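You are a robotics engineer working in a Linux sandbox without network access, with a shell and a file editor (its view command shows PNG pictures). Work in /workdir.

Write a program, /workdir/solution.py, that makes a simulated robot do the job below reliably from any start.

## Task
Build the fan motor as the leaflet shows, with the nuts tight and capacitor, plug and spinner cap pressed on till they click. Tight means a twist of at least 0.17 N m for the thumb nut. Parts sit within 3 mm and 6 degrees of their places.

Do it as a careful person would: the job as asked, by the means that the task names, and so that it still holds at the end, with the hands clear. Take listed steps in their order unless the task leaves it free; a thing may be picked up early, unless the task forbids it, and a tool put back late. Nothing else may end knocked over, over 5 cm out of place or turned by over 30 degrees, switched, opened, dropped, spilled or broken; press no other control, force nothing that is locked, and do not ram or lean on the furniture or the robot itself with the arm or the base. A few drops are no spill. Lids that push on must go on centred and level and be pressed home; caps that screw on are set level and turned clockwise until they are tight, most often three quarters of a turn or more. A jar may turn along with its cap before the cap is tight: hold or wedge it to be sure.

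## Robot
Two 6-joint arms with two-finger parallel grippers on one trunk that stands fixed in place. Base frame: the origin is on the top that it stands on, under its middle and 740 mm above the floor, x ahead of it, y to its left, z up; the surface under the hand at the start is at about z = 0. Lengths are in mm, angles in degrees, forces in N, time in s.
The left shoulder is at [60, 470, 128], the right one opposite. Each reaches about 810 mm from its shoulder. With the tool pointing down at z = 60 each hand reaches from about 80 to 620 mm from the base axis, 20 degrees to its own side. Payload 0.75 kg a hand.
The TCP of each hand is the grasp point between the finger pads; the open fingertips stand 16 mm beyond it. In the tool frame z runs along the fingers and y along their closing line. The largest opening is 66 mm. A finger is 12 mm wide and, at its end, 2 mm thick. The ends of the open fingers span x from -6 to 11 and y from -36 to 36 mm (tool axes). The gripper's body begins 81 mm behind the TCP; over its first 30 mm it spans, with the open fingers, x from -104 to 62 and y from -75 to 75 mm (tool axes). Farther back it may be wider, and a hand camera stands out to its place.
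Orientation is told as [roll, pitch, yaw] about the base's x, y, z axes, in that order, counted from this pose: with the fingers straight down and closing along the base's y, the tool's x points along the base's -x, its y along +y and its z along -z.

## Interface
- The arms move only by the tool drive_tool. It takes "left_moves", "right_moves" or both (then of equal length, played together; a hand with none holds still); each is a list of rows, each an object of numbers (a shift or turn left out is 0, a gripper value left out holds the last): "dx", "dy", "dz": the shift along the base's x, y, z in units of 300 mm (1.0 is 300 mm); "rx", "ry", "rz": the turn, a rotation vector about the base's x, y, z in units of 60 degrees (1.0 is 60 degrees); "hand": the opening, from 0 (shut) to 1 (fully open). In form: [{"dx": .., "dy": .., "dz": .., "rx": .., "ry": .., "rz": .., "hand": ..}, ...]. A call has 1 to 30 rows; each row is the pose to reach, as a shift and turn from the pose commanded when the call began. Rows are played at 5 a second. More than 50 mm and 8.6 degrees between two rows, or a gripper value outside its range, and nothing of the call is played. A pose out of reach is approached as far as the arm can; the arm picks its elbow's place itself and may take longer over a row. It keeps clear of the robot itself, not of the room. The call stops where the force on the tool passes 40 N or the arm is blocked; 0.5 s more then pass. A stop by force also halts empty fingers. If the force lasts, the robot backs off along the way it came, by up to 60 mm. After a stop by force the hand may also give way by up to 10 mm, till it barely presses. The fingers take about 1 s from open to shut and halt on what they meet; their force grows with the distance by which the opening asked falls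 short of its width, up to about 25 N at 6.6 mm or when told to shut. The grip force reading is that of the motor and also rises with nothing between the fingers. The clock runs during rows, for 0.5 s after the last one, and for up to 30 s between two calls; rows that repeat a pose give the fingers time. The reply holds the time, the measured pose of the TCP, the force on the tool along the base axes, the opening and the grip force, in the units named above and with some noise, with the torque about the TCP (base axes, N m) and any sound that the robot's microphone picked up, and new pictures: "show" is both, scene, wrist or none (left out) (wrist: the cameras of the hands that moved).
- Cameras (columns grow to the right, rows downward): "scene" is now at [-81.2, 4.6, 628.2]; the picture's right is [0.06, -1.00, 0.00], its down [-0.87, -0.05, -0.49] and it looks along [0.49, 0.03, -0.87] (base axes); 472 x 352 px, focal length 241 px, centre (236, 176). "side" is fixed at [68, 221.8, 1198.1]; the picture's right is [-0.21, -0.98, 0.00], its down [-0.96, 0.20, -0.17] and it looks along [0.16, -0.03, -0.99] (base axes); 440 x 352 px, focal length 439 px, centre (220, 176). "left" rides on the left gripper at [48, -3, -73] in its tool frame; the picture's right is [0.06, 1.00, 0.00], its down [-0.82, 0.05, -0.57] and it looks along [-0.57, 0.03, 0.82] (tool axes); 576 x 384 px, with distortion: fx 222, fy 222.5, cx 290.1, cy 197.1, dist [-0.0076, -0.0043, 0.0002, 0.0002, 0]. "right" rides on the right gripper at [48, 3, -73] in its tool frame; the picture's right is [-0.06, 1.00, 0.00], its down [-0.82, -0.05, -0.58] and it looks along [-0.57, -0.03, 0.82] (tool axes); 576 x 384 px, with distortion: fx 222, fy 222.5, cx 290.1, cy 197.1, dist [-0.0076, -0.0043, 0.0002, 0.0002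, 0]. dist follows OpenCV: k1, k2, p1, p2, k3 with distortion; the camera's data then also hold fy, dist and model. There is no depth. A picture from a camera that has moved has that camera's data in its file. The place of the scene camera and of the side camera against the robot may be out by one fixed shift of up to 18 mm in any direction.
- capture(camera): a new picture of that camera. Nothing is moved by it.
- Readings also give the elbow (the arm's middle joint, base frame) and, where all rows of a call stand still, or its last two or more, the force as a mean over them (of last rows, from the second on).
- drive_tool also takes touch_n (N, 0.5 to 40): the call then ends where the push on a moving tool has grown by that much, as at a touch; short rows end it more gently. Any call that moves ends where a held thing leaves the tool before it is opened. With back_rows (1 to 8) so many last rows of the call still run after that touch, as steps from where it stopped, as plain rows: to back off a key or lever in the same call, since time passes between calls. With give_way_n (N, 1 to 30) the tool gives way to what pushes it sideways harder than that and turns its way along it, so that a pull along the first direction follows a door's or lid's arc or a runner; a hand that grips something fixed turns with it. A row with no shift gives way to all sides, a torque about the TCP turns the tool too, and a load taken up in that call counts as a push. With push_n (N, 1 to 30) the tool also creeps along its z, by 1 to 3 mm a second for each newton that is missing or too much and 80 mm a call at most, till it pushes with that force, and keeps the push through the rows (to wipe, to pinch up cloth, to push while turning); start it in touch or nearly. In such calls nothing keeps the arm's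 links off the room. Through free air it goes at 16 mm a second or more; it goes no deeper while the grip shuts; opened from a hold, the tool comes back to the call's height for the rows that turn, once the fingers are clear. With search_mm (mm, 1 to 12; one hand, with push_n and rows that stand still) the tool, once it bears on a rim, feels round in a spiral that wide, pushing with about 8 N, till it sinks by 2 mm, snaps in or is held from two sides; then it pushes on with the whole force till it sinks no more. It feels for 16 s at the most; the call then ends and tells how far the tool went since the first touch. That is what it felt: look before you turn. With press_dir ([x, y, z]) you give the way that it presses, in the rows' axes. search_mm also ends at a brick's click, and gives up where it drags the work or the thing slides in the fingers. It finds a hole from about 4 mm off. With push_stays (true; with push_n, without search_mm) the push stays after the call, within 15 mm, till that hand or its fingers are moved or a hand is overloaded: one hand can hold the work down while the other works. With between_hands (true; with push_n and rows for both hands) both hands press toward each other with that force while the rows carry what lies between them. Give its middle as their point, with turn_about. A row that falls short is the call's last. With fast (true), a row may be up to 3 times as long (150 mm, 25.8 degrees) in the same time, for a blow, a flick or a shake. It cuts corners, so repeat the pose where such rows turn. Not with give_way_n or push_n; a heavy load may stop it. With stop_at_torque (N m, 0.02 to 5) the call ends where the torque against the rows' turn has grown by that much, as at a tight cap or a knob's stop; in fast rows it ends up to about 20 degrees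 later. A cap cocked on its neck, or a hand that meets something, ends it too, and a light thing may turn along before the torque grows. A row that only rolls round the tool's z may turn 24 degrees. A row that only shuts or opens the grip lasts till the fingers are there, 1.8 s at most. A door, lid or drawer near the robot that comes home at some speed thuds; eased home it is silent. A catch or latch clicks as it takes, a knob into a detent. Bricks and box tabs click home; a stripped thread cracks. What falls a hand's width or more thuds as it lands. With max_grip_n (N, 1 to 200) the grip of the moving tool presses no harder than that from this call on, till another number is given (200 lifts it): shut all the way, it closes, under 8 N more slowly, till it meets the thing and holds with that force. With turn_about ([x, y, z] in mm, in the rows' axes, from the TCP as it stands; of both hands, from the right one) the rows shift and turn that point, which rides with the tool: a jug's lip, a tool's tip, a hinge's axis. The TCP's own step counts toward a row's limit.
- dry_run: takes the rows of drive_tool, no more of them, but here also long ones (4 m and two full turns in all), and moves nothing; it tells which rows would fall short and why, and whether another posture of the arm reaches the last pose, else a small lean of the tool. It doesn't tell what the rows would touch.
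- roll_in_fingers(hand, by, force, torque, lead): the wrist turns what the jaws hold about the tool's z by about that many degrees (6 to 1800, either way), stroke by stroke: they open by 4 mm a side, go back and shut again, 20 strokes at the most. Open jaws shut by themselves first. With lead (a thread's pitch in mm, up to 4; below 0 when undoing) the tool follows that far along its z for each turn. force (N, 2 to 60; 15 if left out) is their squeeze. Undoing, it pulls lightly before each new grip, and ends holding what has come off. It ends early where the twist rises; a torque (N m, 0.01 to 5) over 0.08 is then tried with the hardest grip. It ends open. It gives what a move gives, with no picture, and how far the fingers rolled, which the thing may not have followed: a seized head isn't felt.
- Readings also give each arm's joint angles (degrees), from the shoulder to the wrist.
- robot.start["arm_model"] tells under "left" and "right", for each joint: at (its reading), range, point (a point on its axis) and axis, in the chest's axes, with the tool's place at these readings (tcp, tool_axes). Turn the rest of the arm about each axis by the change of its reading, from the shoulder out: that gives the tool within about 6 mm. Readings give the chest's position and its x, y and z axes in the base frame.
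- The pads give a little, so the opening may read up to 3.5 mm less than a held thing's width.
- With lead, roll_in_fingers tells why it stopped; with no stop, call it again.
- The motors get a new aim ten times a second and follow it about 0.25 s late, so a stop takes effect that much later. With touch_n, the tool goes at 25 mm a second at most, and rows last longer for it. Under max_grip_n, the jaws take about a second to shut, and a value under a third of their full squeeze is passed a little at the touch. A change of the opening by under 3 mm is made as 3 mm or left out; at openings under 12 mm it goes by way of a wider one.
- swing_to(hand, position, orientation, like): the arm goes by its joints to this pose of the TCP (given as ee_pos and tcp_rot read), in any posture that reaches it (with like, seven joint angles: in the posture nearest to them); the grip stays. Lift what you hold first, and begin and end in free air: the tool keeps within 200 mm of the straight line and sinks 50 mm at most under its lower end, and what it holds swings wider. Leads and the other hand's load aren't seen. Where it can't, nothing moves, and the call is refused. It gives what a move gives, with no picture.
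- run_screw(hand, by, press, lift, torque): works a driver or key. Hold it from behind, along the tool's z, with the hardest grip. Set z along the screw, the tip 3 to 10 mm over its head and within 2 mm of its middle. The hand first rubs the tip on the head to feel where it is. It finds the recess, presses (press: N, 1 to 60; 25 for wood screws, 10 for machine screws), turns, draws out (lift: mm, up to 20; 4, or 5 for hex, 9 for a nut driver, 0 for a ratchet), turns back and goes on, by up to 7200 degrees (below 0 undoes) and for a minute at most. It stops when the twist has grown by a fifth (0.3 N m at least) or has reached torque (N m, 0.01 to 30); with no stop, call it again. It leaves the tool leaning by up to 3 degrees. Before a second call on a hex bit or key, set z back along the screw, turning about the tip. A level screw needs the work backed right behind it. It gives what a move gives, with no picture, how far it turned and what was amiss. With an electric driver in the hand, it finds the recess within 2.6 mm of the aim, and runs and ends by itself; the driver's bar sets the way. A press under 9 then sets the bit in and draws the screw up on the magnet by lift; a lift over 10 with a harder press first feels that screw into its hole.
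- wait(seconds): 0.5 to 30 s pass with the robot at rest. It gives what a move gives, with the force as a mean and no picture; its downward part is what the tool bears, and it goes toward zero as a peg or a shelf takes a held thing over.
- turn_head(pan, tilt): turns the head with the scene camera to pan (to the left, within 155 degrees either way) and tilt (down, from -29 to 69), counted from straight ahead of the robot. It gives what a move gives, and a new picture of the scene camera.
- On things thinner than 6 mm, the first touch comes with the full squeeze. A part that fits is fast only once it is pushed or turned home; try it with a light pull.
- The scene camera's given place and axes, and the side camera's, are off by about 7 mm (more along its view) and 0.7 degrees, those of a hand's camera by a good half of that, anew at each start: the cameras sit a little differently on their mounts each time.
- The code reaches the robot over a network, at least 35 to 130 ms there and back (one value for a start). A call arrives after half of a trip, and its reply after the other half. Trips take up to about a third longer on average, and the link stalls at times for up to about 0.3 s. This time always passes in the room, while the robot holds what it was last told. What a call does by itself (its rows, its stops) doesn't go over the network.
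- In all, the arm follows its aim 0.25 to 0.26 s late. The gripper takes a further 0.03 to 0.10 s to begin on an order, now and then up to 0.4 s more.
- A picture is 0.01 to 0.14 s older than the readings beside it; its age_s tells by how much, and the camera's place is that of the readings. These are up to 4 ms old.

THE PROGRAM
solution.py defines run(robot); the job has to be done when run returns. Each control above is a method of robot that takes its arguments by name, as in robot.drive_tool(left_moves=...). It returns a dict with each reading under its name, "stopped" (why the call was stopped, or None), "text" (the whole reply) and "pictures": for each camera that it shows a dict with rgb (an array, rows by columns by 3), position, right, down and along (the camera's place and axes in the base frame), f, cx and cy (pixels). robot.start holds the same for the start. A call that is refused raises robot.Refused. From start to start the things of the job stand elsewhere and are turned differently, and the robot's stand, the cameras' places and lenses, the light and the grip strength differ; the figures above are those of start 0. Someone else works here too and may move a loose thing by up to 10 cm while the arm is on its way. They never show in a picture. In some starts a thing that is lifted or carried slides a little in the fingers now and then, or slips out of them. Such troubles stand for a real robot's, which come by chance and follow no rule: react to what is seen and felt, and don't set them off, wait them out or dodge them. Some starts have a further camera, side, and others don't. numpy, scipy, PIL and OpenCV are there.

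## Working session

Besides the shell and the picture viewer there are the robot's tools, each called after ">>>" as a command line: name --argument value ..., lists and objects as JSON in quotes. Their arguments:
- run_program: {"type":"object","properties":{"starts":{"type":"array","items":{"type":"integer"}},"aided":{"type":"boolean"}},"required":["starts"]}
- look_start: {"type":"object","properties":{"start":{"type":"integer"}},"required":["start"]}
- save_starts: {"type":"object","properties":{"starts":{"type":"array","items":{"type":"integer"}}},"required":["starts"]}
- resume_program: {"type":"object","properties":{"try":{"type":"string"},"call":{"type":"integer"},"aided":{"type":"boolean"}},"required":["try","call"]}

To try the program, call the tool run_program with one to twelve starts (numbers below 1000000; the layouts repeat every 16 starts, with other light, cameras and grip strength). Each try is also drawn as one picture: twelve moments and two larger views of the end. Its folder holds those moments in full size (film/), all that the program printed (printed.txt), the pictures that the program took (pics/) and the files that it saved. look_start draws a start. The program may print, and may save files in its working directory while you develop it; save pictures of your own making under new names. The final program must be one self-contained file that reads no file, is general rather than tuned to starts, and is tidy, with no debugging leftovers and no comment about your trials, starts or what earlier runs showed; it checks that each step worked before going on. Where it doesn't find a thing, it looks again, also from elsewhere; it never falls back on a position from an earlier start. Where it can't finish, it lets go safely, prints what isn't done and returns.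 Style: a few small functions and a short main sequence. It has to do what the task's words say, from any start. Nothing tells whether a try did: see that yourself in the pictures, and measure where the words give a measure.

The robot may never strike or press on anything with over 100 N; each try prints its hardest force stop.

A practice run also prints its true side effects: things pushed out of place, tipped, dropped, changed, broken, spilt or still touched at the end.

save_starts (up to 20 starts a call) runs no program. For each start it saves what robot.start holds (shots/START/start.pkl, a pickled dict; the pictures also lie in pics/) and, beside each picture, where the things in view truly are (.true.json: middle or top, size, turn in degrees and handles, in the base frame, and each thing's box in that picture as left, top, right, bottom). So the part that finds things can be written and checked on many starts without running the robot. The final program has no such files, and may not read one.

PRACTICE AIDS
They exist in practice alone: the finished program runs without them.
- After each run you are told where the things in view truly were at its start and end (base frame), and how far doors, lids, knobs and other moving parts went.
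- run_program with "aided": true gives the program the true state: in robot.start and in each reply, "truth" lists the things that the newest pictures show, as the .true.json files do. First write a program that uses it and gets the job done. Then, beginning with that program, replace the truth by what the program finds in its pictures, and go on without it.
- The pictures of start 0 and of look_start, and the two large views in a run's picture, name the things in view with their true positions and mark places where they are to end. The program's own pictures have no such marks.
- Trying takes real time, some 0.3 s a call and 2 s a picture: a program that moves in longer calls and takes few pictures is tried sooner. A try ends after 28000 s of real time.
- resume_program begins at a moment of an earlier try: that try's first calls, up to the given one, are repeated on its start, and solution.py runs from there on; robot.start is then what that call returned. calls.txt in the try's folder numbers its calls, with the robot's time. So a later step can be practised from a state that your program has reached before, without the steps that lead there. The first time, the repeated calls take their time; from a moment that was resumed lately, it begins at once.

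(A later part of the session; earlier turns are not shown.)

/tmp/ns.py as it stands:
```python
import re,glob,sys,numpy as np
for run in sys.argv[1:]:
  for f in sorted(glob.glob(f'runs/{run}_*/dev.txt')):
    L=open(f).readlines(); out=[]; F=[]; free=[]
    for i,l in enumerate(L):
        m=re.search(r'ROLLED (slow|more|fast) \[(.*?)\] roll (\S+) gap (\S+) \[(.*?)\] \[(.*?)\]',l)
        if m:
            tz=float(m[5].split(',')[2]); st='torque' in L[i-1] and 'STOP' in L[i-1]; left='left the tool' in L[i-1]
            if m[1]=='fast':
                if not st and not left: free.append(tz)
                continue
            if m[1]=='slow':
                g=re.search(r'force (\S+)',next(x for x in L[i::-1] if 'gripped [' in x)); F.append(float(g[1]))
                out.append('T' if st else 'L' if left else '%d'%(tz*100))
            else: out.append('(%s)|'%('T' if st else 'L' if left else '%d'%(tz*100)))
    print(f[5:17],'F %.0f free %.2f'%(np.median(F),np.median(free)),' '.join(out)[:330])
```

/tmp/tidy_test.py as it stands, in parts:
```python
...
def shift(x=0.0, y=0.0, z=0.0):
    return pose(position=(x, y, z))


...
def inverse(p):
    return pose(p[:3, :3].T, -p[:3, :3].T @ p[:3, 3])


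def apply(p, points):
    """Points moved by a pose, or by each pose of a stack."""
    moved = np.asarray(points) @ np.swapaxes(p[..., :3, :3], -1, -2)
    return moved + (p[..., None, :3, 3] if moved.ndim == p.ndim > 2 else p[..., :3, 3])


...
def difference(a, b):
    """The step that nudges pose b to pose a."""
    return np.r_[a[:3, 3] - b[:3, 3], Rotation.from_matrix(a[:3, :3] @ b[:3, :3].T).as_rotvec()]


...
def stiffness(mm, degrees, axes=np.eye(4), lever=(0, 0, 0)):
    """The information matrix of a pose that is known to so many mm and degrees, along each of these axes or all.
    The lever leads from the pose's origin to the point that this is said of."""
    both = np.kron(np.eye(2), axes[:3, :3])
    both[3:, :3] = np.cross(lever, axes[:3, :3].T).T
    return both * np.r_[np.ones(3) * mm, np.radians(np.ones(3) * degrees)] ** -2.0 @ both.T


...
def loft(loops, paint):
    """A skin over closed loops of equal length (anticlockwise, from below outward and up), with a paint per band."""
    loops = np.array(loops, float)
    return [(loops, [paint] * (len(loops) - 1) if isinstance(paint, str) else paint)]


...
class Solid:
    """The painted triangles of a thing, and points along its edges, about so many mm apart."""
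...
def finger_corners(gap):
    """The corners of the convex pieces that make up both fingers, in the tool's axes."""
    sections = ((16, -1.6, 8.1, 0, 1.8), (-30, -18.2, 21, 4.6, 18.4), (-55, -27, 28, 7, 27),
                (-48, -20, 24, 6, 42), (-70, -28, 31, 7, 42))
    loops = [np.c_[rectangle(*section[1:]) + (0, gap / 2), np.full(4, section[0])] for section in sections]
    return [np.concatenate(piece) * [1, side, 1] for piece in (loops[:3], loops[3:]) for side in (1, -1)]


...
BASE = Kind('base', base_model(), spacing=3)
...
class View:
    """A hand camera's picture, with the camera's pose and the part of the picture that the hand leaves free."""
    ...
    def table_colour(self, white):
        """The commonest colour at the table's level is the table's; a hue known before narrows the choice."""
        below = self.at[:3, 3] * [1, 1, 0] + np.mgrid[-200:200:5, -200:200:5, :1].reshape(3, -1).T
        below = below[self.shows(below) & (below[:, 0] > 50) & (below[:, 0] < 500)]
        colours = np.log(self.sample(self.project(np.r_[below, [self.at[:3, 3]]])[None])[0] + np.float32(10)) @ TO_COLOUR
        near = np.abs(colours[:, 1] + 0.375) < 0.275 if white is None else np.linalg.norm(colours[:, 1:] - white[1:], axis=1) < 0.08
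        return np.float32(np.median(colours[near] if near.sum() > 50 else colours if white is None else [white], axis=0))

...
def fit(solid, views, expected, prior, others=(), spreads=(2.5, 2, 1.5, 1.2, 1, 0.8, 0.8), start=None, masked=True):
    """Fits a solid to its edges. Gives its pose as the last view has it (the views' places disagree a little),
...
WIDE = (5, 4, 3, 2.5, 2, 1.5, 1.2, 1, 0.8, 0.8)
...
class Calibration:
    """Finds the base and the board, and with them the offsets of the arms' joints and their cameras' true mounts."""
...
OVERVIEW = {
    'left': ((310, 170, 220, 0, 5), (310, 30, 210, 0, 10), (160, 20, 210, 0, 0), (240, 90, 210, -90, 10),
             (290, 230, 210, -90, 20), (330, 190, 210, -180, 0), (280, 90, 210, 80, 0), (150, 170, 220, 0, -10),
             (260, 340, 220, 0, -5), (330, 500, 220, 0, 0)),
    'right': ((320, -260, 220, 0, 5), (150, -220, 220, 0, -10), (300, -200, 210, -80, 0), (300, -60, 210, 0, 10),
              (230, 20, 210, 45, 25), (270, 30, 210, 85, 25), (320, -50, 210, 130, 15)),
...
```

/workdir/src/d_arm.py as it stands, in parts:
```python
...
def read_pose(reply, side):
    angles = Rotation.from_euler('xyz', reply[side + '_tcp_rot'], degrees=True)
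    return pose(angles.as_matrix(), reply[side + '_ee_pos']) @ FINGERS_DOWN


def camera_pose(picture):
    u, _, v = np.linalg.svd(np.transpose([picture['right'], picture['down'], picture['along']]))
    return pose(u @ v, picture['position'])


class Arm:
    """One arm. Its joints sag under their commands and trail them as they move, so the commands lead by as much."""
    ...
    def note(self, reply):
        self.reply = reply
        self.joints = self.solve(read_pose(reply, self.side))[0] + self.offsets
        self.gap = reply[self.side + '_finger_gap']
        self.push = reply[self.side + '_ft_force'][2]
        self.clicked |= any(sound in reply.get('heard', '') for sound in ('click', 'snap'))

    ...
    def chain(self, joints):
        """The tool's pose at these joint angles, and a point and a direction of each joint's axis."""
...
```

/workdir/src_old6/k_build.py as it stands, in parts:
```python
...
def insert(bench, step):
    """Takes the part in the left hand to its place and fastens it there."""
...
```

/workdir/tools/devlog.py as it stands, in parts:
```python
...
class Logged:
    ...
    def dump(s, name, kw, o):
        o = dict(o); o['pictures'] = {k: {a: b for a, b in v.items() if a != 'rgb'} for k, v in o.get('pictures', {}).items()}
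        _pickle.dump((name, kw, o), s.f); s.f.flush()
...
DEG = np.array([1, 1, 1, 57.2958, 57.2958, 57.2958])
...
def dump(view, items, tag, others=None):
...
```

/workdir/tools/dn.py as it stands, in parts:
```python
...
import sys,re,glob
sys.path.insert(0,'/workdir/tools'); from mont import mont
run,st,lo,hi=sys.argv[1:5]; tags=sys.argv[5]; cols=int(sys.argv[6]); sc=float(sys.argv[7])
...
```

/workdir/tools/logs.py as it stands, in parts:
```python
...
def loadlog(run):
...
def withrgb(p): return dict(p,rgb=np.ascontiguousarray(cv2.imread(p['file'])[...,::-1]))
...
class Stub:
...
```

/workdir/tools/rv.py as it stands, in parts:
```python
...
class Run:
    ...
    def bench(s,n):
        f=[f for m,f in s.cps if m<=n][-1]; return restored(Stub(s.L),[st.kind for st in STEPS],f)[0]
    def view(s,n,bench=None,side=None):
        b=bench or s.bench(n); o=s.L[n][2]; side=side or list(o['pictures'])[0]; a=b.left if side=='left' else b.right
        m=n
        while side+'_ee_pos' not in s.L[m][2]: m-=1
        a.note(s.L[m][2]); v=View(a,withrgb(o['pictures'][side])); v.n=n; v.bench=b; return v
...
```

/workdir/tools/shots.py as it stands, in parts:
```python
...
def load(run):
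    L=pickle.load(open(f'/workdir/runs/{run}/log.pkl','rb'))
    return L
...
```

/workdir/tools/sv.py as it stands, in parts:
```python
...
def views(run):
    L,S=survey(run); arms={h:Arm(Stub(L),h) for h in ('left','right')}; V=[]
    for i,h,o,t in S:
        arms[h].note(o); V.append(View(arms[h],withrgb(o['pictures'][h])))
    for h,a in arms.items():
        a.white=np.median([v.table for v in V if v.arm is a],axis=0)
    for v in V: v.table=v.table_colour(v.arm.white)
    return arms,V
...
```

View /workdir/view/m.png

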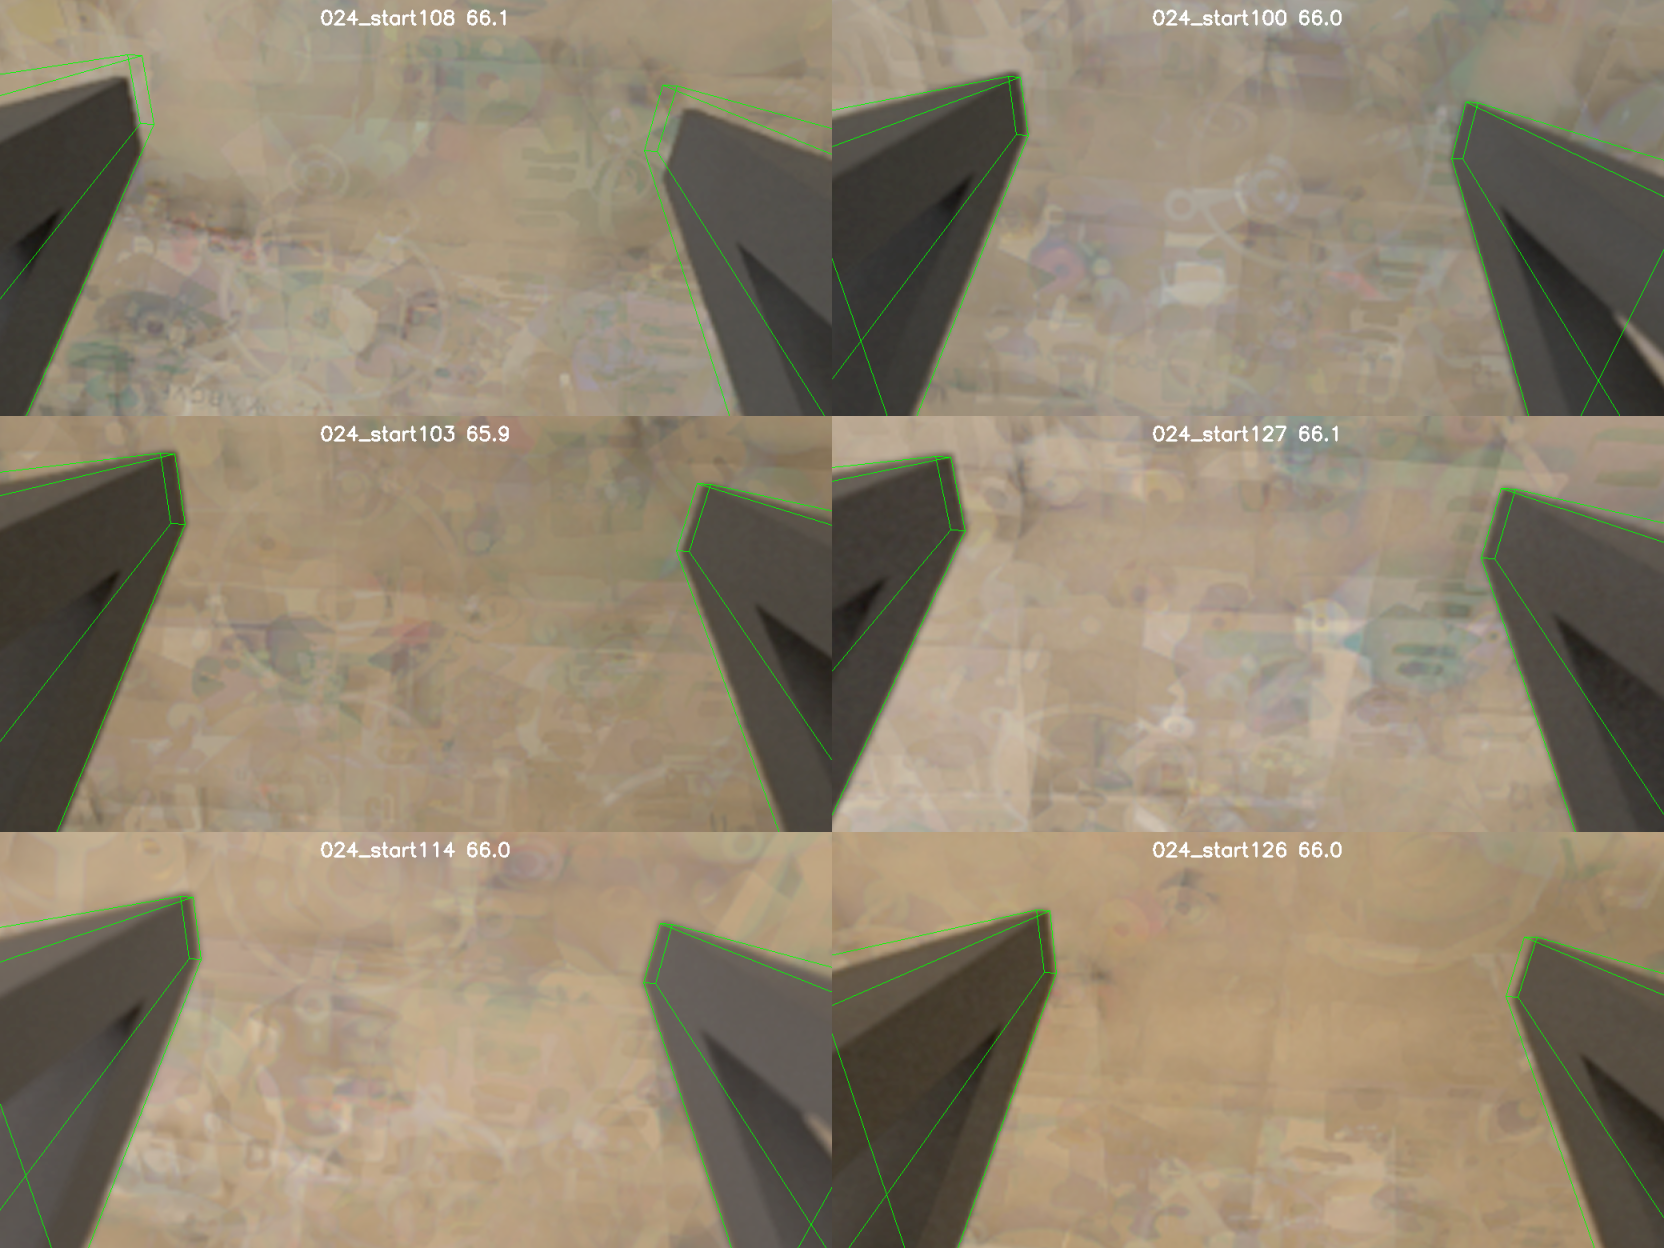

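```bash
cd /workdir && cat tools/logs.py | head -60; sed -n '/^def stiffness/,/^$/p;/^def loft/,/^$/p;/^def nudged/,/^$/p;/^def difference/,/^$/p' src/a_geom.py src/b_solid.py; grep -n "^WIDE" src/*.py; sed -n '/^def find_in/,/^def find_fixed/p' src/f_find.py;  sed -n '/^def find_fixed/,/^def /p' src/f_find.py; sed -n '/^class Solid/,/def front/p' src/b_solid.py; head -20 src/a_geom.py; ls runs | sed 's/_start.*//' | uniq -c | tail -12
```

```text
from dev import *
def loadlog(run):
    f=open(f'/workdir/runs/{run}/log.pkl','rb'); L=[]
    while True:
        try: L.append(pickle.load(f))
        except (EOFError,pickle.UnpicklingError): break
    for cam in ('left','right','scene','side'):
        fs=sorted(glob.glob(f'/workdir/runs/{run}/pics/*_{cam}.png'),key=lambda f:int(os.path.basename(f).split('_')[0]))
        ps=[l[2]['pictures'][cam] for l in L if cam in l[2]['pictures']]
        for p,f in zip(ps,fs): p['file']=f
    return L
def withrgb(p): return dict(p,rgb=np.ascontiguousarray(cv2.imread(p['file'])[...,::-1]))
def full(o): return dict(o,pictures={k:withrgb(p) for k,p in o['pictures'].items() if 'file' in p})
class Stub:
    def __init__(s,L): s.start=L[0][2]
def nudged(p, step):
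    """The pose shifted by step[:3] and turned about its own origin by step[3:] (radians), in the outer axes."""
    return pose(cv2.Rodrigues(np.array(step[3:], float))[0] @ p[:3, :3], p[:3, 3] + step[:3])

def difference(a, b):
    """The step that nudges pose b to pose a."""
    return np.r_[a[:3, 3] - b[:3, 3], Rotation.from_matrix(a[:3, :3] @ b[:3, :3].T).as_rotvec()]

def stiffness(mm, degrees, axes=np.eye(4), lever=(0, 0, 0)):
    """The information matrix of a pose that is known to so many mm and degrees, along each of these axes or all.
    The lever leads from the pose's origin to the point that this is said of."""
    both = np.kron(np.eye(2), axes[:3, :3])
    both[3:, :3] = np.cross(lever, axes[:3, :3].T).T
    return both * np.r_[np.ones(3) * mm, np.radians(np.ones(3) * degrees)] ** -2.0 @ both.T

def loft(loops, paint):
    """A skin over closed loops of equal length (anticlockwise, from below outward and up), with a paint per band."""
    loops = np.array(loops, float)
    return [(loops, [paint] * (len(loops) - 1) if isinstance(paint, str) else paint)]

src/f_find.py:257:WIDE = (5, 4, 3, 2.5, 2, 1.5, 1.2, 1, 0.8, 0.8)
def find_in(view, kind, poses):
    """The fit of a large thing in a view whose own place is only roughly known, near one of these poses."""
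    patch = Patch(view, apply(poses[len(poses) // 2], kind.middle), 1.1 * kind.radius)
    at = climb(kind, [patch], poses, [(20, 20, 5, (2.5, 2.5, 4)), (6, 40, 3, 2), (3, 50, 1.5, 1)])[0]
    return fit(kind, [view], at, stiffness(10, 4), spreads=WIDE)


def find_fixed(kind, views, guesses, mm, degrees):
def find_fixed(kind, views, guesses, mm, degrees):
    """The pose of the base or the board, which stand flat. Each guess is a set of poses at one spot."""
    grid = np.linspace(-mm, mm, 13)
    shaken = np.array([shift(x, y) @ turn(Z, yaw) for x in grid for y in grid for yaw in np.linspace(-degrees, degrees, 11)])
    for poses in guesses:
        near = best_views(views, poses[0][:3, 3], kind.radius, 3)
        fits = [[find_in(view, kind, at @ shaken) for view in near] for at in poses]
        best = max(fits, key=lambda row: sum(f.share + view.contrast(kind, f.at) for f, view in zip(row, near)))
        DBG.append(np.round([np.mean([f.share + view.contrast(kind, f.at) for f, view in zip(row, near)]) for row in fits], 2))
        if near and np.mean([f.share for f in best]) > 0.27:
            at = np.median([f.at for f in best], axis=0)
            return shift(*at[:2, 3]) @ turn(Z, np.degrees(np.arctan2(at[1, 0], at[0, 0])))
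    raise Unfinished(f'the {kind.name} was not found')


WIDE = (5, 4, 3, 2.5, 2, 1.5, 1.2, 1, 0.8, 0.8)
DBG = []
class Solid:
    """The painted triangles of a thing, and points along its edges, about so many mm apart."""

    def __init__(self, skins, spacing=1.5):
        triangles, edges, paints = [], [], []
        for loops, names in skins:
            a, d = loops[:-1], loops[1:]
            b, c = np.roll(a, -1, axis=1), np.roll(d, -1, axis=1)
            paint = np.repeat([[PAINT[name]] for name in names], loops.shape[1], axis=1)
            triangles += [np.stack(t, axis=2).reshape(-1, 3, 3) for t in ((a, b, c), (a, c, d))]
            paints += [paint.ravel()] * 2
            face = np.dstack([unit(np.cross(c - a, d - b)), paint])
            edges.append(np.dstack([d, a, face, np.roll(face, 1, axis=1)]).reshape(-1, 14))
            first = 0 if np.allclose(loops[0], loops[-1]) else 1
            edges.append(np.dstack([a, b, face, np.roll(face, 1, axis=0)])[first:].reshape(-1, 14))
        triangles = np.concatenate(triangles)
        areas = np.cross(triangles[:, 1] - triangles[:, 0], triangles[:, 2] - triangles[:, 0]) / 2
        real = np.linalg.norm(areas, axis=1) > 1e-3
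        self.triangles, self.areas, self.paints = triangles[real], areas[real], np.concatenate(paints)[real]
        self.corners = np.unique(self.triangles.reshape(-1, 3).round(3), axis=0)
        self.middle = (self.corners.min(axis=0) + self.corners.max(axis=0)) / 2
        self.radius = np.linalg.norm(self.corners - self.middle, axis=1).max()
        self.sample_edges(np.concatenate(edges), spacing)
        self.sketches = {}

    def sample_edges(self, edges, spacing):
        """Each edge is given as its two ends, then the normal and paint of the face to its left and to its right."""
        length = np.linalg.norm(edges[:, 3:6] - edges[:, :3], axis=1)
        bend = np.sum(edges[:, 6:9] * edges[:, 10:13], axis=1)
        repainted = edges[:, 9] != edges[:, 13]
        faced = np.minimum(np.abs(edges[:, 6:9]).sum(1), np.abs(edges[:, 10:13]).sum(1)) > 0.5
        counts = np.rint(length / spacing).clip(1).astype(int) * ((length > 0.2) & faced & ((bend < 0.9995) | repainted))
        which = np.repeat(np.arange(len(edges)), counts)
        along = np.concatenate([(np.arange(n) + 0.5) / n for n in counts if n])[:, None]
        edges = edges[which]
        self.points = edges[:, :3] * (1 - along) + edges[:, 3:6] * along
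        self.tangents = (edges[:, 3:6] - edges[:, :3]) / counts[which, None]
        self.sides = np.stack([edges[:, 6:9], edges[:, 10:13]], axis=1)
        self.side_paints = edges[:, [9, 13]].astype(int)
        self.sharp = ((bend < 0.8) | repainted)[which]

    def front(self, at, eye):
"""Builds the fan motor of the leaflet.

Parts are found by fitting solid models to the pictures of the hand cameras. The motor's base, which is
fixed, is the reference that corrects what the arms read. Poses are 4 x 4 matrices, lengths in mm.
"""
import collections
import contextlib
import itertools

import cv2
import numpy as np
from scipy.spatial import ConvexHull
from scipy.spatial.transform import Rotation


class Unfinished(Exception):
    """The job can't go on; the message says why."""


class Mishap(Exception):
      8 012
     10 014
     12 015
      1 016
      1 017
     12 018
     10 019
     12 020
     12 021
      3 022
      1 023
     12 024
```

```bash
cd /workdir && cat > /tmp/fm0.py <<'EOF'
import sys; sys.path.insert(0,'/workdir/tools')
from rv import *
out={}
for d in sorted(glob.glob('/workdir/runs/0[12][0-9]_start*')):
    run=d.split('/')[-1]
    if run[:3] not in ('018','020','021','022','024'): continue
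    try:
        R=Run(run); b=R.bench(R.cps[0][0])
    except Exception as e:
        print(run,'skip',repr(e)[:50]); continue
    for a in b.arms:
        ns=[n for n in range(1,R.cps[0][0]) if a.side in (R.L[n][2].get('pictures') or {})][:len(OVERVIEW[a.side])]
        m0=inverse(read_pose(R.L[0][2],a.side)) @ camera_pose(R.L[0][2]['pictures'][a.side])
        V=[R.view(n,b,a.side) for n in ns]
        v=V[-1]
        out[run,a.side]=dict(med=np.median([v.image for v in V],axis=0).astype(np.uint8),lens=v.lens,gap=v.gap,table=v.table,m0=m0,mount=a.mount)
pickle.dump(out,open('/tmp/fm.pkl','wb')); print(len(out))
EOF
time python3 /tmp/fm0.py
```

```text
102
real	0m37.389s
user	0m35.130s
sys	0m1.735s
```

```bash
cd /workdir && cat > /tmp/cal2.py <<'EOF'
import sys; sys.path.insert(0,'/workdir/tools')
from rv import *
def calibrate(run,verbose=False):
    L=loadlog(run); st=Stub(L); arms=Arm(st,'left'),Arm(st,'right'); views=[]
    for a in arms[::-1]:
        ns=[n for n in range(1,60) if a.side in (L[n][2].get('pictures') or {})][:len(OVERVIEW[a.side])]
        for n in ns: a.note(L[n][2]); views.append(View(a,withrgb(L[n][2]['pictures'][a.side])))
        a.white=np.median([v.table for v in views if v.arm is a],axis=0)
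    for v in views: v.table=v.table_colour(v.arm.white)
    m0=[a.mount for a in arms]
    c=Calibration(arms,views)
    if verbose:
        for arm, read, kind, seen, weight in c.sightings:
            off=difference(c.places[kind], arm.chain(read+arm.offsets)[0]@arm.mount@seen)
            print(arm.side,kind.name,(off*DEG).round(1),'chi %.0f'%(off@weight@off))
    return arms,m0,c
if __name__=='__main__':
  for run in sys.argv[1:]:
    arms,m0,c=calibrate(run,True)
    for a,m in zip(arms,m0): print(run,a.side,a.offsets.round(1),(difference(a.mount,m)*DEG).round(1))
    print(c.places[BASE][:2,3])
EOF
time python3 /tmp/cal2.py 024_start108 024_start114
```

```text
left base [ 0.9 -0.5 -0.3  0.3 -0.1 -0. ] chi 11
left base [-0.1  3.1  3.4 -4.  -0.  -0.3] chi 532
left base [ 0.2 -0.1  0.3 -0.  -0.2 -0. ] chi 2
left base [ 0.1 -0.1 -0.4 -0.1 -0.1  0. ] chi 2
left base [ 0.5 -0.  -0.9 -0.  -0.2  0.1] chi 8
left base [-0.7  0.  -0.5  0.3 -0.1 -0.1] chi 5
left base [-1.2 -1.   0.9  0.2  0.2 -0.1] chi 19
left base [ 0.5  1.1 -0.5  0.6 -0.2 -0. ] chi 8
left base [-0.1  0.5  1.3  0.1  0.4 -0.1] chi 5
right base [-0.4  0.5 -0.   0.1 -0.1  0.1] chi 3
right base [-0.7 -0.1 -0.2  0.1 -0.1 -0.1] chi 3
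right base [ 0.1  0.8 -1.   0.4 -0.4 -0. ] chi 9
right base [ 0.9 -0.3  1.  -0.  -0.2  0. ] chi 5
left board [-7.4  3.3 13.9 -0.8 -0.7  0.1] chi 493
left board [-1.8  6.2  1.8 -1.9  0.4 -0.5] chi 35
left board [-1.   4.1  0.9 -1.4  0.2 -0.3] chi 46
left board [-2.6  4.3  3.5  0.8  1.9 -0.3] chi 66
left board [ 0.4  7.3 -1.3  0.7  0.5 -0.6] chi 58
right board [-0.1 -0.7 -0.7 -0.1  0.9  0.2] chi 27
right board [ 1.2 -1.5  1.2  0.6  0.4  0. ] chi 37
right board [-2.4 -1.1  2.5 -1.2 -0.5 -0.7] chi 53
right board [ 1.6 -0.7 -0.7 -0.4  1.1  0.1] chi 35
024_start108 left [-1.7 -0.1  0.7  5.5 -1.1  1.9] [-2.6  1.8  7.   0.  -0.4 -0.1]
024_start108 right [ 0.7  0.1  0.3 -3.3  0.7  0.2] [ 2.7 -6.4 -3.1  0.3 -0.6  0.1]
[319.24 125.21]
left base [-0.3 -0.3 -0.  -0.3  0.3  0.1] chi 6
left base [-0.1 -0.8 -0.2 -0.2  0.1 -0. ] chi 4
left base [-0.2  0.1 -0.1 -0.3 -0.1 -0.1] chi 2
left base [ 1.6  1.8  1.9  1.1 -1.  -0.1] chi 51
left base [-0.  -0.1  0.4 -0.2 -0.1 -0.1] chi 2
left base [-0.2 -1.1  0.1 -0.6  0.1 -0.1] chi 17
left base [ 0.2  0.5  0.3  0.3  0.3 -0.1] chi 6
left base [ 0.1  1.   0.2 -0.   0.2 -0.1] chi 2
left base [0.1 0.7 0.6 0.3 0.1 0.1] chi 3
right base [-0.4  0.2 -0.4  3.6 -1.1  1.6] chi 457
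right base [ 0.5 -0.5  0.4  0.  -0.2 -0.1] chi 3
right base [-0.3  0.4 -0.1 -0.1  0.1  0.1] chi 3
right base [-0.1  0.2  0.1  0.1 -0.3 -0. ] chi 3
left board [-1.2  4.8 -0.1 -1.4  0.8 -0.3] chi 45
left board [-3.1  8.   2.8 -2.4 -3.3  0.8] chi 69
left board [ 0.8  0.8 -3.2 -0.9  1.5 -0.4] chi 59
right board [ 0.2 -1.3  3.8  0.5  2.8  0. ] chi 104
right board [-0.8 -0.2  1.3 -0.2  0.1 -0.2] chi 8
right board [ 0.6  0.3 -0.8 -0.7  1.8 -0.3] chi 68
right board [ 0.9 -1.2 -2.5 -0.5  1.3  0.1] chi 71
024_start114 left [-1.5 -0.2 -0.4  3.1  1.9  1.3] [ 2.1 -1.  -4.6 -0.   0.1 -0. ]
024_start114 right [ 0.8 -0.1  0.1 -1.4 -0.6 -0.6] [ 0.5  2.9  2.1 -0.8 -0.1 -0. ]
[266.7  78.7]
real	0m19.467s
user	0m18.791s
sys	0m0.586s
```

```bash
cd /workdir && cat > /tmp/fm1.py <<'EOF'
import sys; sys.path.insert(0,'/workdir/tools')
from rv import *
D=pickle.load(open('/tmp/fm.pkl','rb'))
def tips(length):
    tip,root=finger_corners(66)[0].reshape(-1,4,3)[:2]
    loops=np.array([tip+(root-tip)*length/46,tip,tip.mean(axis=0)+0*tip])
    return Solid(loft(loops,'black')+loft((loops*[1,-1,1])[:,::-1],'black'),1)
for length in (12,25):
  T=tips(length); res=[]
  for (run,side),d in D.items():
    v=View.__new__(View); v.image,v.lens,v.table,v.at=d['med'],d['lens'],d['table'],d['m0']
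    fits=[fit(T,[v],np.eye(4),stiffness(8,0.01),spreads=(10,8,6)+WIDE,masked=False,start=shift(*s*d['m0'][:3,2])) for s in (-8,0,8)]
    f=max(fits,key=lambda f:f.share); m=inverse(f.at)@d['m0']
    # compare at the fingertips
    p=np.array([3.,0,16]); e=apply(d['mount']@inverse(m),p)-p
    res.append(np.r_[e,f.share,np.ptp([g.at[:3,3] for g in fits],axis=0).max()])
    if np.abs(e).max()>2 or res[-1][-1]>0.5: print(run,side,res[-1].round(2),(m-d['m0'])[:3,3].round(1))
  res=np.array(res); L=np.array([s=='left' for r,s in D])
  for k in (L,~L): print(length,'median',np.median(res[k],axis=0).round(2),'mad',(1.48*np.median(np.abs(res[k]-np.median(res[k],axis=0)),axis=0)).round(2),'min share',res[k,3].min())
EOF
time python3 /tmp/fm1.py
```

```text
018_start46 left [ 0.28  0.08 -2.03  0.52  0.  ] [-0.5  3.7  1.7]
018_start47 left [ 0.26  0.32  0.03  0.53 12.62] [-6.6  0.1 -1.6]
018_start47 right [ 0.06 -0.73  2.42  0.43  0.  ] [-0.5  1.8 -3.5]
018_start48 right [-0.28  0.96 -1.1   0.43  7.55] [ 5.3  4.2 -3. ]
018_start53 right [-0.17  0.26 -2.41  0.42  0.  ] [-3.2 -1.4  7. ]
018_start57 left [ 0.09  0.33 -0.53  0.48  9.91] [-5.   2.2 -3.5]
018_start57 right [-0.05  1.38 -2.85  0.39  9.95] [ 8.2  2.5 -1.8]
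020_start75 right [-0.84  1.27 -1.97  0.43 11.25] [-9.5 -5.4  1.7]
020_start77 right [ 3.19  3.43 -5.55  0.26  8.22] [-3.   5.8  2.6]
020_start80 right [-0.67  0.55 -1.52  0.42  6.39] [2.5 5.3 0.8]
020_start86 left [-0.08  0.23  2.38  0.56  0.  ] [ 0.5  2.4 -9. ]
020_start86 right [ 0.21  0.64 -1.71  0.47 11.08] [-4.  -3.   0.3]
020_start87 right [ 0.69  0.26 -1.14  0.4  15.23] [-6.2  3.2  4.7]
020_start88 left [ 0.14  0.4  -4.57  0.55  5.74] [ 0.2 -5.4 -0.4]
021_start104 right [-0.64  0.59 -2.2   0.43 13.45] [-8.2 -0.8  5.2]
021_start90 right [-0.63  0.62 -2.07  0.46  0.  ] [-2.3 -3.7  5.4]
021_start92 right [-0.26  0.72 -2.31  0.46  0.01] [-2.6  0.8  9.6]
022_start110 left [ 0.43  0.16 -2.01  0.53  7.45] [-0.7  4.7  2.1]
022_start110 right [-0.37  0.5  -1.12  0.4   8.47] [-5.6  3.9  4.6]
022_start111 right [-1.13 -1.09  2.92  0.43  7.96] [ 2.2 -5.5 -7.8]
024_start103 right [ 0.55  0.4  -1.64  0.42 13.3 ] [-3.8  4.   4.1]
024_start105 right [ 0.35  1.49 -2.44  0.34  0.  ] [0.2 0.3 4.2]
024_start107 left [ 0.43  0.13 -1.02  0.52  9.15] [-5.1 -4.   3.1]
024_start108 left [-0.11  0.54 -6.88  0.56  0.  ] [-3.1  1.5 11.6]
024_start108 right [ 0.28  0.28 -0.48  0.48  6.87] [ 2.3 -7.6 -2.5]
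024_start109 right [-0.5   0.6  -0.19  0.46  9.54] [ 4.9  6.9 -0.7]
024_start112 right [-0.34  0.22 -0.87  0.46 10.47] [-5.6  3.6 -7.2]
024_start126 left [ 0.47  0.28 -1.84  0.5   6.43] [ 2.4 -5.8  0.3]
024_start127 left [-0.05  0.07  0.08  0.51 10.23] [-5.7  3.5  8.3]
12 median [ 0.14  0.21 -0.47  0.53  0.  ] mad [0.18 0.21 0.81 0.04 0.  ] min share 0.4534332938290877
12 median [-0.26  0.55 -0.87  0.43  0.  ] mad [0.54 0.39 1.05 0.03 0.  ] min share 0.2610048353380253
018_start46 left [ 0.05  0.15 -2.57  0.4   0.  ] [-0.2  3.6  2.2]
018_start47 left [-0.07  0.41 -0.77  0.37 11.03] [-6.2  0.  -0.8]
018_start48 left [-0.27  0.33 -1.27  0.38  3.99] [-2.1  2.5  4.7]
018_start48 right [-0.53  0.94 -1.67  0.34  9.22] [ 5.6  4.2 -2.4]
018_start49 right [-1.25  1.28 -1.57  0.34  8.93] [ 5.  -2.7 -2.8]
018_start50 right [ 0.07  1.26 -1.52  0.41  8.25] [0.4 2.4 1.8]
018_start53 right [-0.36  0.29 -2.97  0.31  0.  ] [-3.  -1.5  7.5]
018_start57 left [-0.22  0.39 -1.25  0.36  7.96] [-4.7  2.2 -2.8]
018_start57 right [-0.16  1.42 -3.32  0.33  8.46] [ 8.4  2.5 -1.3]
018_start59 left [-0.91  1.01 -1.27  0.35  7.32] [ 2.2 -3.2 -2.1]
020_start75 left [ 0.05  0.06 -0.75  0.41  9.85] [ 3.5  2.2 -4. ]
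020_start75 right [-4.49 -1.29  4.85  0.22  8.16] [-5.9 -2.8 -5.1]
020_start76 left [-0.13  0.13 -2.18  0.41  0.01] [-1.4 -0.1  1.5]
020_start76 right [-0.77  0.76 -2.32  0.37  8.84] [ 0.6 -4.5  3.6]
020_start77 right [ 3.11  3.45 -8.37  0.26 15.99] [-2.9  5.7  5.5]
020_start78 left [ 0.11  0.18 -2.38  0.45  0.  ] [4.2 0.5 0.7]
020_start80 right [-0.85  0.54 -2.04  0.34 10.76] [2.7 5.3 1.3]
020_start81 right [-0.74  0.39 -0.05  0.35  9.09] [ 4.3  0.3 -8.9]
020_start82 right [ 0.57  0.62 -0.48  0.4   8.19] [ 3.  -0.  -3.6]
020_start86 left [-0.43  0.19  1.52  0.46 10.2 ] [ 0.8  2.5 -8.2]
020_start86 right [-0.1   0.59 -2.81  0.37 11.61] [-3.7 -3.   1.4]
020_start87 right [ 0.41  0.33 -1.92  0.3  16.51] [-5.9  3.1  5.5]
020_start88 left [-0.08  0.46 -5.23  0.44  7.61] [ 0.4 -5.4  0.2]
020_start88 right [-0.48  0.31 -2.68  0.34  9.1 ] [-1.4  5.4  4.7]
021_start101 left [ 0.25  0.34 -0.98  0.46 10.22] [ 3.8  1.3 -8. ]
021_start101 right [-0.38 -0.32 -2.13  0.34  0.53] [1.2 1.6 4.8]
021_start104 right [-0.91  0.4  -3.49  0.32 16.02] [-7.9 -0.6  6.5]
021_start90 right [-0.78  0.5  -2.77  0.37  0.01] [-2.1 -3.6  6.1]
021_start91 right [-0.56  0.23  1.27  0.34  5.71] [ 4.9  3.2 -2.6]
021_start92 right [-0.47  0.66 -3.21  0.35  0.01] [-2.3  0.9 10.5]
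021_start95 right [-1.1  -1.7   1.16  0.34  7.93] [ 2.9  0.  -4.1]
021_start96 right [-0.06  0.72 -2.38  0.34  0.  ] [ 0.7 -1.1  0.7]
021_start97 left [-0.25 -0.03 -1.01  0.45 10.1 ] [ 4.6  1.4 -7.9]
021_start98 right [-0.67  0.74 -1.21  0.37  5.7 ] [ 4.4 -0.2  0.2]
022_start110 left [ 0.19  0.16 -2.65  0.42 16.41] [-0.5  4.7  2.7]
022_start110 right [-0.64  0.63 -1.68  0.31  9.96] [-5.4  3.8  5.1]
022_start111 right [ 2.17 -3.75 -7.56  0.26  2.72] [-1.1 -3.   2.7]
024_start102 left [-0.46  0.44 -0.59  0.44 10.26] [ 4.5  3.4 -4.6]
024_start102 right [-0.05  0.44 -1.73  0.36  9.84] [ 4.2  1.6 -5. ]
024_start103 right [ 0.3   0.54 -2.39  0.34  9.7 ] [-3.6  3.8  4.8]
024_start105 left [-0.14  0.09  0.16  0.44  9.47] [ 4.3  1.3 -7. ]
024_start105 right [ 0.16  1.61 -3.01  0.3   0.01] [0.4 0.2 4.8]
024_start106 left [-0.17  0.37 -0.9   0.47  8.92] [ 6.3  2.1 -2.8]
024_start106 right [-0.18  0.54 -2.1   0.31  8.2 ] [-2.6  5.9  3.1]
024_start107 left [ 0.25  0.17 -1.59  0.38  9.04] [-4.9 -4.   3.7]
024_start108 left [-0.35  0.56 -7.31  0.41  0.  ] [-2.9  1.5 12. ]
024_start108 right [ 3.58 -2.35 -9.6   0.28 12.97] [-0.9 -4.9  6.6]
024_start109 left [ 0.02 -0.05  0.03  0.45  9.97] [ 4.   1.8 -3.8]
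024_start109 right [ 2.59  3.31 -8.69  0.26  5.29] [1.8 4.2 7.7]
024_start112 right [-0.73  0.23 -1.86  0.35 10.16] [-5.2  3.6 -6.2]
024_start126 left [ 0.21  0.28 -2.41  0.39  7.42] [ 2.7 -5.8  0.9]
024_start127 left [-0.27  0.09 -0.55  0.37 10.82] [-5.5  3.5  8.9]
024_start127 right [-0.73 -0.81 -0.52  0.3   5.75] [-3.8 -3.1  5.3]
25 median [-0.09  0.17 -1.07  0.42  0.01] mad [0.22 0.28 0.75 0.04 0.01] min share 0.3504900553005227
25 median [-0.36  0.5  -1.67  0.34  2.72] mad [0.54 0.38 1.03 0.04 4.03] min share 0.2206366907115868
real	0m32.723s
user	0m30.409s
sys	0m0.678s
```

```bash
cd /workdir && cat > /tmp/fm1.py <<'EOF'
import sys; sys.path.insert(0,'/workdir/tools')
from rv import *
D=pickle.load(open('/tmp/fm.pkl','rb'))
def tips(length,gap):
    tip,root=finger_corners(gap)[0].reshape(-1,4,3)[:2]
    loops=np.array([tip+(root-tip)*length/46,tip,tip.mean(axis=0)+0*tip])
    return Solid(loft(loops,'black')+loft((loops*[1,-1,1])[:,::-1],'black'),1)
for length in (10,):
  T=tips(length,66.3); res=[]
  for (run,side),d in D.items():
    v=View.__new__(View); v.image,v.lens,v.table,v.at=d['med'],d['lens'],d['table'],d['m0']
    fits=[fit(T,[v],np.eye(4),stiffness(8,0.01),spreads=WIDE,masked=False,start=shift(*d['m0'][:3,:3]@s)) for s in itertools.product((-7,-3.5,0,3.5,7),(-7,-3.5,0,3.5,7),(-8,0,8))]
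    f=max(fits,key=lambda f:f.share); m=inverse(f.at)@d['m0']
    p=np.array([3.,0,16]); e=apply(d['mount']@inverse(m),p)-p
    same=[np.abs(g.at-f.at).max()<0.7 for g in fits]
    res.append(np.r_[e,f.share,sum(same),max([g.share for g,s in zip(fits,same) if not s]+[0])/f.share])
    if np.abs(e).max()>2 or res[-1][-1]>0.8 or sum(same)<5: print(run,side,res[-1].round(2),(d['m0'][:3,:3].T@(m-d['m0'])[:3,3]).round(1))
  res=np.array(res); L=np.array([s=='left' for r,s in D])
  for k in (L,~L): print(length,'median',np.median(res[k],axis=0).round(2),'mad',(1.48*np.median(np.abs(res[k]-np.median(res[k],axis=0)),axis=0)).round(2),'min share',res[k,3].min())
EOF
time python3 /tmp/fm1.py
```

```text
018_start47 right [-0.11 -0.76  2.9   0.44 26.    0.71] [ 1.8  2.5 -3.1]
018_start57 right [-0.24  1.35 -2.38  0.4   9.    0.65] [ 2.  -5.7 -6.8]
020_start86 left [-0.21  0.23  2.9   0.58 16.    0.61] [ 2.5  5.1 -8. ]
020_start88 left [ 0.01  0.42 -4.1   0.58 21.    0.73] [-5.3 -0.  -1.1]
021_start91 right [-0.63  0.17  2.41  0.43 15.    0.66] [ 2.9 -2.1 -6.1]
022_start111 right [-1.27 -1.08  3.42  0.45 14.    0.57] [-5.7  3.1 -8. ]
024_start102 right [ 0.05  0.33 -0.61  0.45 13.    0.82] [ 1.4  0.1 -7.4]
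024_start108 left [-0.24  0.55 -6.47  0.58  6.    0.67] [ 1.3 -3.9 10.9]
024_start114 right [ 0.11  0.62 -0.17  0.59 16.    0.83] [ 3.6 -1.8  1.5]
024_start127 left [-0.17  0.06  0.51  0.54  3.    0.7 ] [3.2 0.2 9.8]
10 median [-0.01  0.23 -0.01  0.55 18.    0.69] mad [0.18 0.23 0.78 0.04 4.44 0.06] min share 0.4683424046906466
10 median [-0.42  0.51 -0.39  0.45 14.    0.66] mad [0.5  0.3  1.08 0.03 2.96 0.06] min share 0.3467527869063841
real	2m36.474s
user	2m36.192s
sys	0m0.149s
```

```bash
cd /workdir && for s in 100 102 103 105 106 107 109 112 114 126 127; do echo "== $s"; grep -E "MISHAP|mishap|REFUSED|OFF|TAMPED|SQUARED|STOP" runs/024_start$s/dev.txt | grep -v "touch\|torque" | cut -c1-150 | head -14; done; python3 /tmp/ns.py 024 | tail -20
```

```text
== 100
[369 1016s]  SEEN thumb nut released at 5.1 [0.89 0.85 0.85] [ 0.52 -0.38  5.26  0.14  0.37 -0.92] OFF 
[452 1201s]  SEEN thumb nut released at 4.6 [0.85 0.82 0.81] [-0.39 -0.47  5.24  0.12 -0.52 -0.32] OFF 
[541 1401s]  SEEN thumb nut released at 7.3 [1.07 1.03 1.03] [ 0.05  0.9   4.81 -0.94  0.26  0.08] OFF 
[639 1608s]  SEEN thumb nut released at 4.2 [0.94 0.9  0.9 ] [ 0.14  0.57  4.9  -0.3   0.42 -0.34] OFF 
[798 1952s]  SEEN capacitor released at -1.0 [0.85 0.79 0.73] [-0.21  2.19  0.12  5.36  1.66 -0.45] OFF 
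== 102
[261 787s]  SEEN yellow pole released at 0.7 [0.81 0.8  0.4  0.4 ] [ 1.52 -1.9   0.08 -0.52 -1.69 -0.46] OFF 
[271 800s]   TAMPED 1.5
[273 803s]  SEEN yellow pole released at 1.5 [0.8  0.78 0.35 0.5 ] [ 1.49 -1.74  0.05 -1.13 -2.14 -0.3 ] OFF 
[283 816s]   TAMPED 1.9
[447 1178s]  SEEN thumb nut released at 5.1 [0.79 0.76 0.77] [-0.44 -0.38  6.18  0.26 -0.49 -0.42] OFF 
[522 1314s]  SEEN thumb nut released at 5.6 [1.13 1.05 1.03] [-0.52 -0.58  5.33  0.53 -0.85 -0.85] OFF 
[623 1525s]  SEEN thumb nut released at 5.5 [1.04 0.99 1.  ] [-0.42 -0.22  6.1   0.05 -0.01  1.96] OFF 
[740 1760s]  SEEN thumb nut released at 6.4 [0.98 0.95 0.94] [ 0.3   0.58  6.56 -0.27  0.22 -0.28] OFF 
[893 2101s]  SEEN capacitor released at -1.0 [0.91 0.92 0.7 ] [-0.35  1.92  0.36  5.02 -0.6  -0.18] OFF 
== 103
[424 1132s]  SEEN thumb nut released at 5.9 [1.   0.96 0.96] [ 0.33 -0.73  5.48  0.96  0.42  0.33] OFF 
[514 1327s]  SEEN thumb nut released at 5.9 [1.   0.97 0.95] [-0.57 -0.56  5.21  0.29 -0.62 -0.37] OFF 
[613 1540s]  SEEN thumb nut released at 6.0 [1.04 1.01 1.  ] [-0.08  0.71  4.29 -0.89  0.08  1.59] OFF 
[712 1742s]  SEEN thumb nut released at 5.7 [0.95 0.92 0.94] [-0.56  0.59  4.49 -0.11  0.09  0.53] OFF 
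== 105
[241 706s] MISHAP the yellow pole slipped out of the fingers [ 105.95 -286.09   47.31]
[452 1170s]  SEEN thumb nut released at 5.9 [1.05 0.98 0.99] [-0.42 -0.29  5.94  0.08  0.42 -0.49] OFF 
[554 1369s]  SEEN thumb nut released at 5.8 [1.02 0.95 0.98] [ 0.16 -0.5   4.93  0.53 -0.1   0.08] OFF 
[624 1500s]    STOP stopped in row 6 (right hand): the held thing left the tool; the commanded pose is now the measured one
[624 1500s] MISHAP the thumb nut slipped out of the fingers [ 352.13 -336.72   39.79]
[663 1595s]  SEEN thumb nut released at 6.4 [0.88 0.85 0.84] [ 0.52  0.38  4.73 -0.37  0.29  1.43] OFF 
[756 1786s]  SEEN thumb nut released at 5.6 [1.   0.97 0.97] [ 0.36  0.07  5.35 -0.14  0.41  0.64] OFF 
[908 2082s]  SEEN capacitor released at -1.3 [0.95 0.95 0.85] [-0.25  1.99  0.17  4.82  0.53 -0.39] OFF 
== 106
[413 1114s]    STOP stopped in row 6 (left hand): the held thing left the tool; the commanded pose is now the measured one
[413 1114s] MISHAP the end shield slipped out of the fingers [319.84 370.64  54.46]
[452 1199s]  SEEN thumb nut released at 5.1 [0.92 0.89 0.88] [0.17 0.17 6.2  0.07 0.01 1.05] OFF 
[550 1410s]  SEEN thumb nut released at 3.7 [0.87 0.85 0.83] [-0.24 -0.4   5.43  0.1  -0.14 -1.02] OFF 
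[665 1642s]  SEEN thumb nut released at 7.4 [1.15 1.1  1.1 ] [-0.31  0.65  4.95 -0.51 -0.02  0.33] OFF 
[759 1846s]  SEEN thumb nut released at 5.0 [1.09 1.06 1.04] [ 0.33  0.26  5.39 -0.22  0.44 -0.2 ] OFF 
[951 2297s]  SEEN capacitor released at -2.3 [0.83 0.83 0.83] [-0.15  2.54  0.16  5.78  0.35 -0.78] OFF 
== 107
[388 1031s]  SEEN thumb nut released at 5.1 [1.   0.96 0.94] [-0.29 -0.21  4.49 -0.   -0.28  1.53] OFF 
[455 1168s]  SEEN thumb nut released at 4.6 [0.89 0.86 0.85] [-0.09  0.22  5.44  0.02 -0.1  -0.21] OFF 
[547 1370s]  SEEN thumb nut released at 5.7 [1.05 1.02 1.  ] [ 0.09  0.53  4.24 -0.52  0.18  0.18] OFF 
[640 1564s]  SEEN thumb nut released at 4.4 [0.88 0.86 0.84] [-0.57  0.34  4.44 -0.75 -0.38 -0.8 ] OFF 
[798 1939s]  SEEN capacitor released at -1.6 [0.84 0.84 0.64] [ 0.04  1.87 -0.14  4.54  0.17 -0.25] OFF 
== 109
[186 578s] MISHAP the red pole is no longer where it was [265.74 -67.48  37.32]
[250 740s] MISHAP the fingers missed the yellow pole [344.11  -8.08  37.44]
[510 1334s]  SEEN thumb nut released at 5.1 [0.88 0.84 0.84] [-0.15 -0.48  5.89  0.62 -0.04 -0.17] OFF 
[584 1479s]  SEEN thumb nut released at 4.9 [1.06 1.02 1.02] [-0.5   0.31  4.79 -0.43 -0.46 -0.12] OFF 
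[651 1614s]    STOP stopped in row 6 (right hand): the held thing left the tool; the commanded pose is now the measured one
[651 1614s] MISHAP the thumb nut slipped out of the fingers [ 288.74 -296.83   39.53]
[685 1704s]  SEEN thumb nut released at 4.1 [1.09 1.04 1.05] [-0.08  0.39  5.11 -0.47  0.04 -0.24] OFF 
[783 1907s]  SEEN thumb nut released at 4.6 [0.98 0.95 0.94] [ 0.11  0.41  4.48 -0.14  0.21  0.45] OFF 
== 112
[392 1055s]  SEEN thumb nut released at 5.8 [0.95 0.9  0.89] [ 0.11 -0.64  5.63  0.77  0.1   0.36] OFF 
[472 1205s]  SEEN thumb nut released at 5.4 [1.02 1.   0.98] [-0.5  -0.35  4.81  0.05 -0.66 -0.38] OFF 
[561 1361s]  SEEN thumb nut released at 4.9 [1.04 1.   0.97] [ 0.81  0.01  3.95 -0.31  0.6   1.66] OFF 
[652 1537s]  SEEN thumb nut released at 5.3 [0.98 0.94 0.94] [-0.25  0.34  6.27 -0.   -0.08 -0.11] OFF 
[820 1913s]  SEEN capacitor released at -0.1 [0.91 0.88 0.75] [-0.03  1.97  0.31  4.51  0.55 -0.39] OFF 
== 114
[72 342s] MISHAP the bearing is no longer where it was [115.89 -14.43   4.3 ]
[417 1108s]  SEEN thumb nut released at 4.9 [0.93 0.89 0.87] [-0.13 -0.37  6.07 -0.06 -0.09 -0.76] OFF 
[512 1307s]  SEEN thumb nut released at 5.2 [0.87 0.85 0.86] [-0.1  -0.    5.32 -0.34  0.06 -0.33] OFF 
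[605 1502s]  SEEN thumb nut released at 4.8 [0.92 0.9  0.89] [ 0.35  0.42  4.58 -0.36  0.27  0.94] OFF 
[702 1696s]  SEEN thumb nut released at 4.7 [0.87 0.81 0.8 ] [ 0.56  0.69  3.79 -0.81  0.45 -0.52] OFF 
[795 1886s] MISHAP the plug is no longer where it was [271.31 281.76  13.85]
[878 2086s]  SEEN capacitor released at -1.0 [0.85 0.9  0.77] [ 0.02 -3.49  0.11 -7.76  1.05 -0.57] OFF 
== 126
[319 852s] MISHAP the yellow pole is no longer where it was [186.88 -36.95  25.22]
[406 996s]   mishap the yellow pole would not go in
[406 996s] MISHAP the yellow pole would not go in None
[630 1436s]  SEEN thumb nut released at 5.8 [1.04 1.   0.97] [ 0.4  -0.6   5.78  0.73  0.35 -0.66] OFF 
[710 1580s]  SEEN thumb nut released at 6.6 [1.03 0.99 0.96] [-0.33 -0.56  5.01  0.14 -0.67 -1.52] OFF 
[805 1777s]  SEEN thumb nut released at 5.6 [1.08 1.05 1.05] [-0.53  0.49  4.83 -0.62 -0.32 -0.49] OFF 
[846 1845s]    STOP stopped in row 10 (left hand): the held thing left the tool; the commanded pose is now the measured one
[945 2029s]  SEEN thumb nut released at 5.6 [1.14 1.07 1.1 ] [ 0.26 -0.1   5.4  -0.36  0.32  1.01] OFF 
[1000 2121s]    STOP stopped in row 12 (left hand): the held thing left the tool; the commanded pose is now the measured one
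[1026 2161s]    STOP stopped in row 10 (left hand): the held thing left the tool; the commanded pose is now the measured one
[1053 2200s]    STOP stopped in row 1 (left hand): the held thing left the tool; the commanded pose is now the measured one
[1148 2430s]  SEEN capacitor released at -0.9 [0.86 0.87 0.82] [ 0.2   2.07  0.14  4.24  0.23 -0.06] OFF 
== 127
[183 629s] REFUSED row 1 steps farther than a row can; nothing moved
[183 629s] MISHAP a move was refused (row 1 steps farther than a row can; nothing moved) None
[338 1018s] MISHAP the fingers missed the rotor [476.86 -36.7   71.43]
[484 1364s]  SEEN thumb nut released at 5.5 [0.88 0.85 0.86] [ 0.69 -0.13  4.9   0.34  0.55  0.53] OFF 
[555 1508s]  SEEN thumb nut released at 5.5 [0.87 0.85 0.86] [ 0.13  0.59  5.63 -0.12 -0.01 -0.59] OFF 
[624 1647s]  SEEN thumb nut released at 5.5 [0.67 0.67 0.67] [ 0.57  0.69  4.38 -0.67  0.14 -0.88] OFF 
[716 1829s]  SEEN thumb nut released at 6.8 [0.95 0.93 0.92] [ 0.13 -0.28  6.13 -0.05  0.32  1.01] OFF 
024_start100 F 33 free 0.03 T (T)| T (T)| T (T)| T (11)|
024_start102 F 26 free 0.03 T (T)| T (7)| T (28)| T (T)|
024_start103 F 25 free 0.03 T (T)| T (T)| T (T)| T (28)|
024_start105 F 25 free 0.02 T (T)| T (26)| T (8)| T (T)|
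024_start106 F 33 free 0.03 T (T)| 5 1 T (T)| T (4)| T (T)|
024_start107 F 33 free 0.01 T (T)| T (T)| T (T)| T (T)|
024_start108 F nan free nan 
024_start109 F 33 free 0.03 T (T)| T (T)| T (T)| T (T)|
024_start112 F 28 free 0.02 T (5)| T (T)| T (T)| T (T)|
024_start114 F 27 free 0.02 T (T)| T (T)| T (27)| T (T)|
024_start126 F 33 free 0.02 T (T)| T (T)| 2 4 T (T)| 4 5 3 13 T (T)|
024_start127 F 33 free 0.02 T (T)| T (7)| T (T)| T (T)|
numpy/_core/fromnumeric.py:3860: RuntimeWarning: Mean of empty slice.
  return _methods._mean(a, axis=axis, dtype=dtype,
numpy/_core/_methods.py:144: RuntimeWarning: invalid value encountered in scalar divide
  ret = ret.dtype.type(ret / rcount)
```

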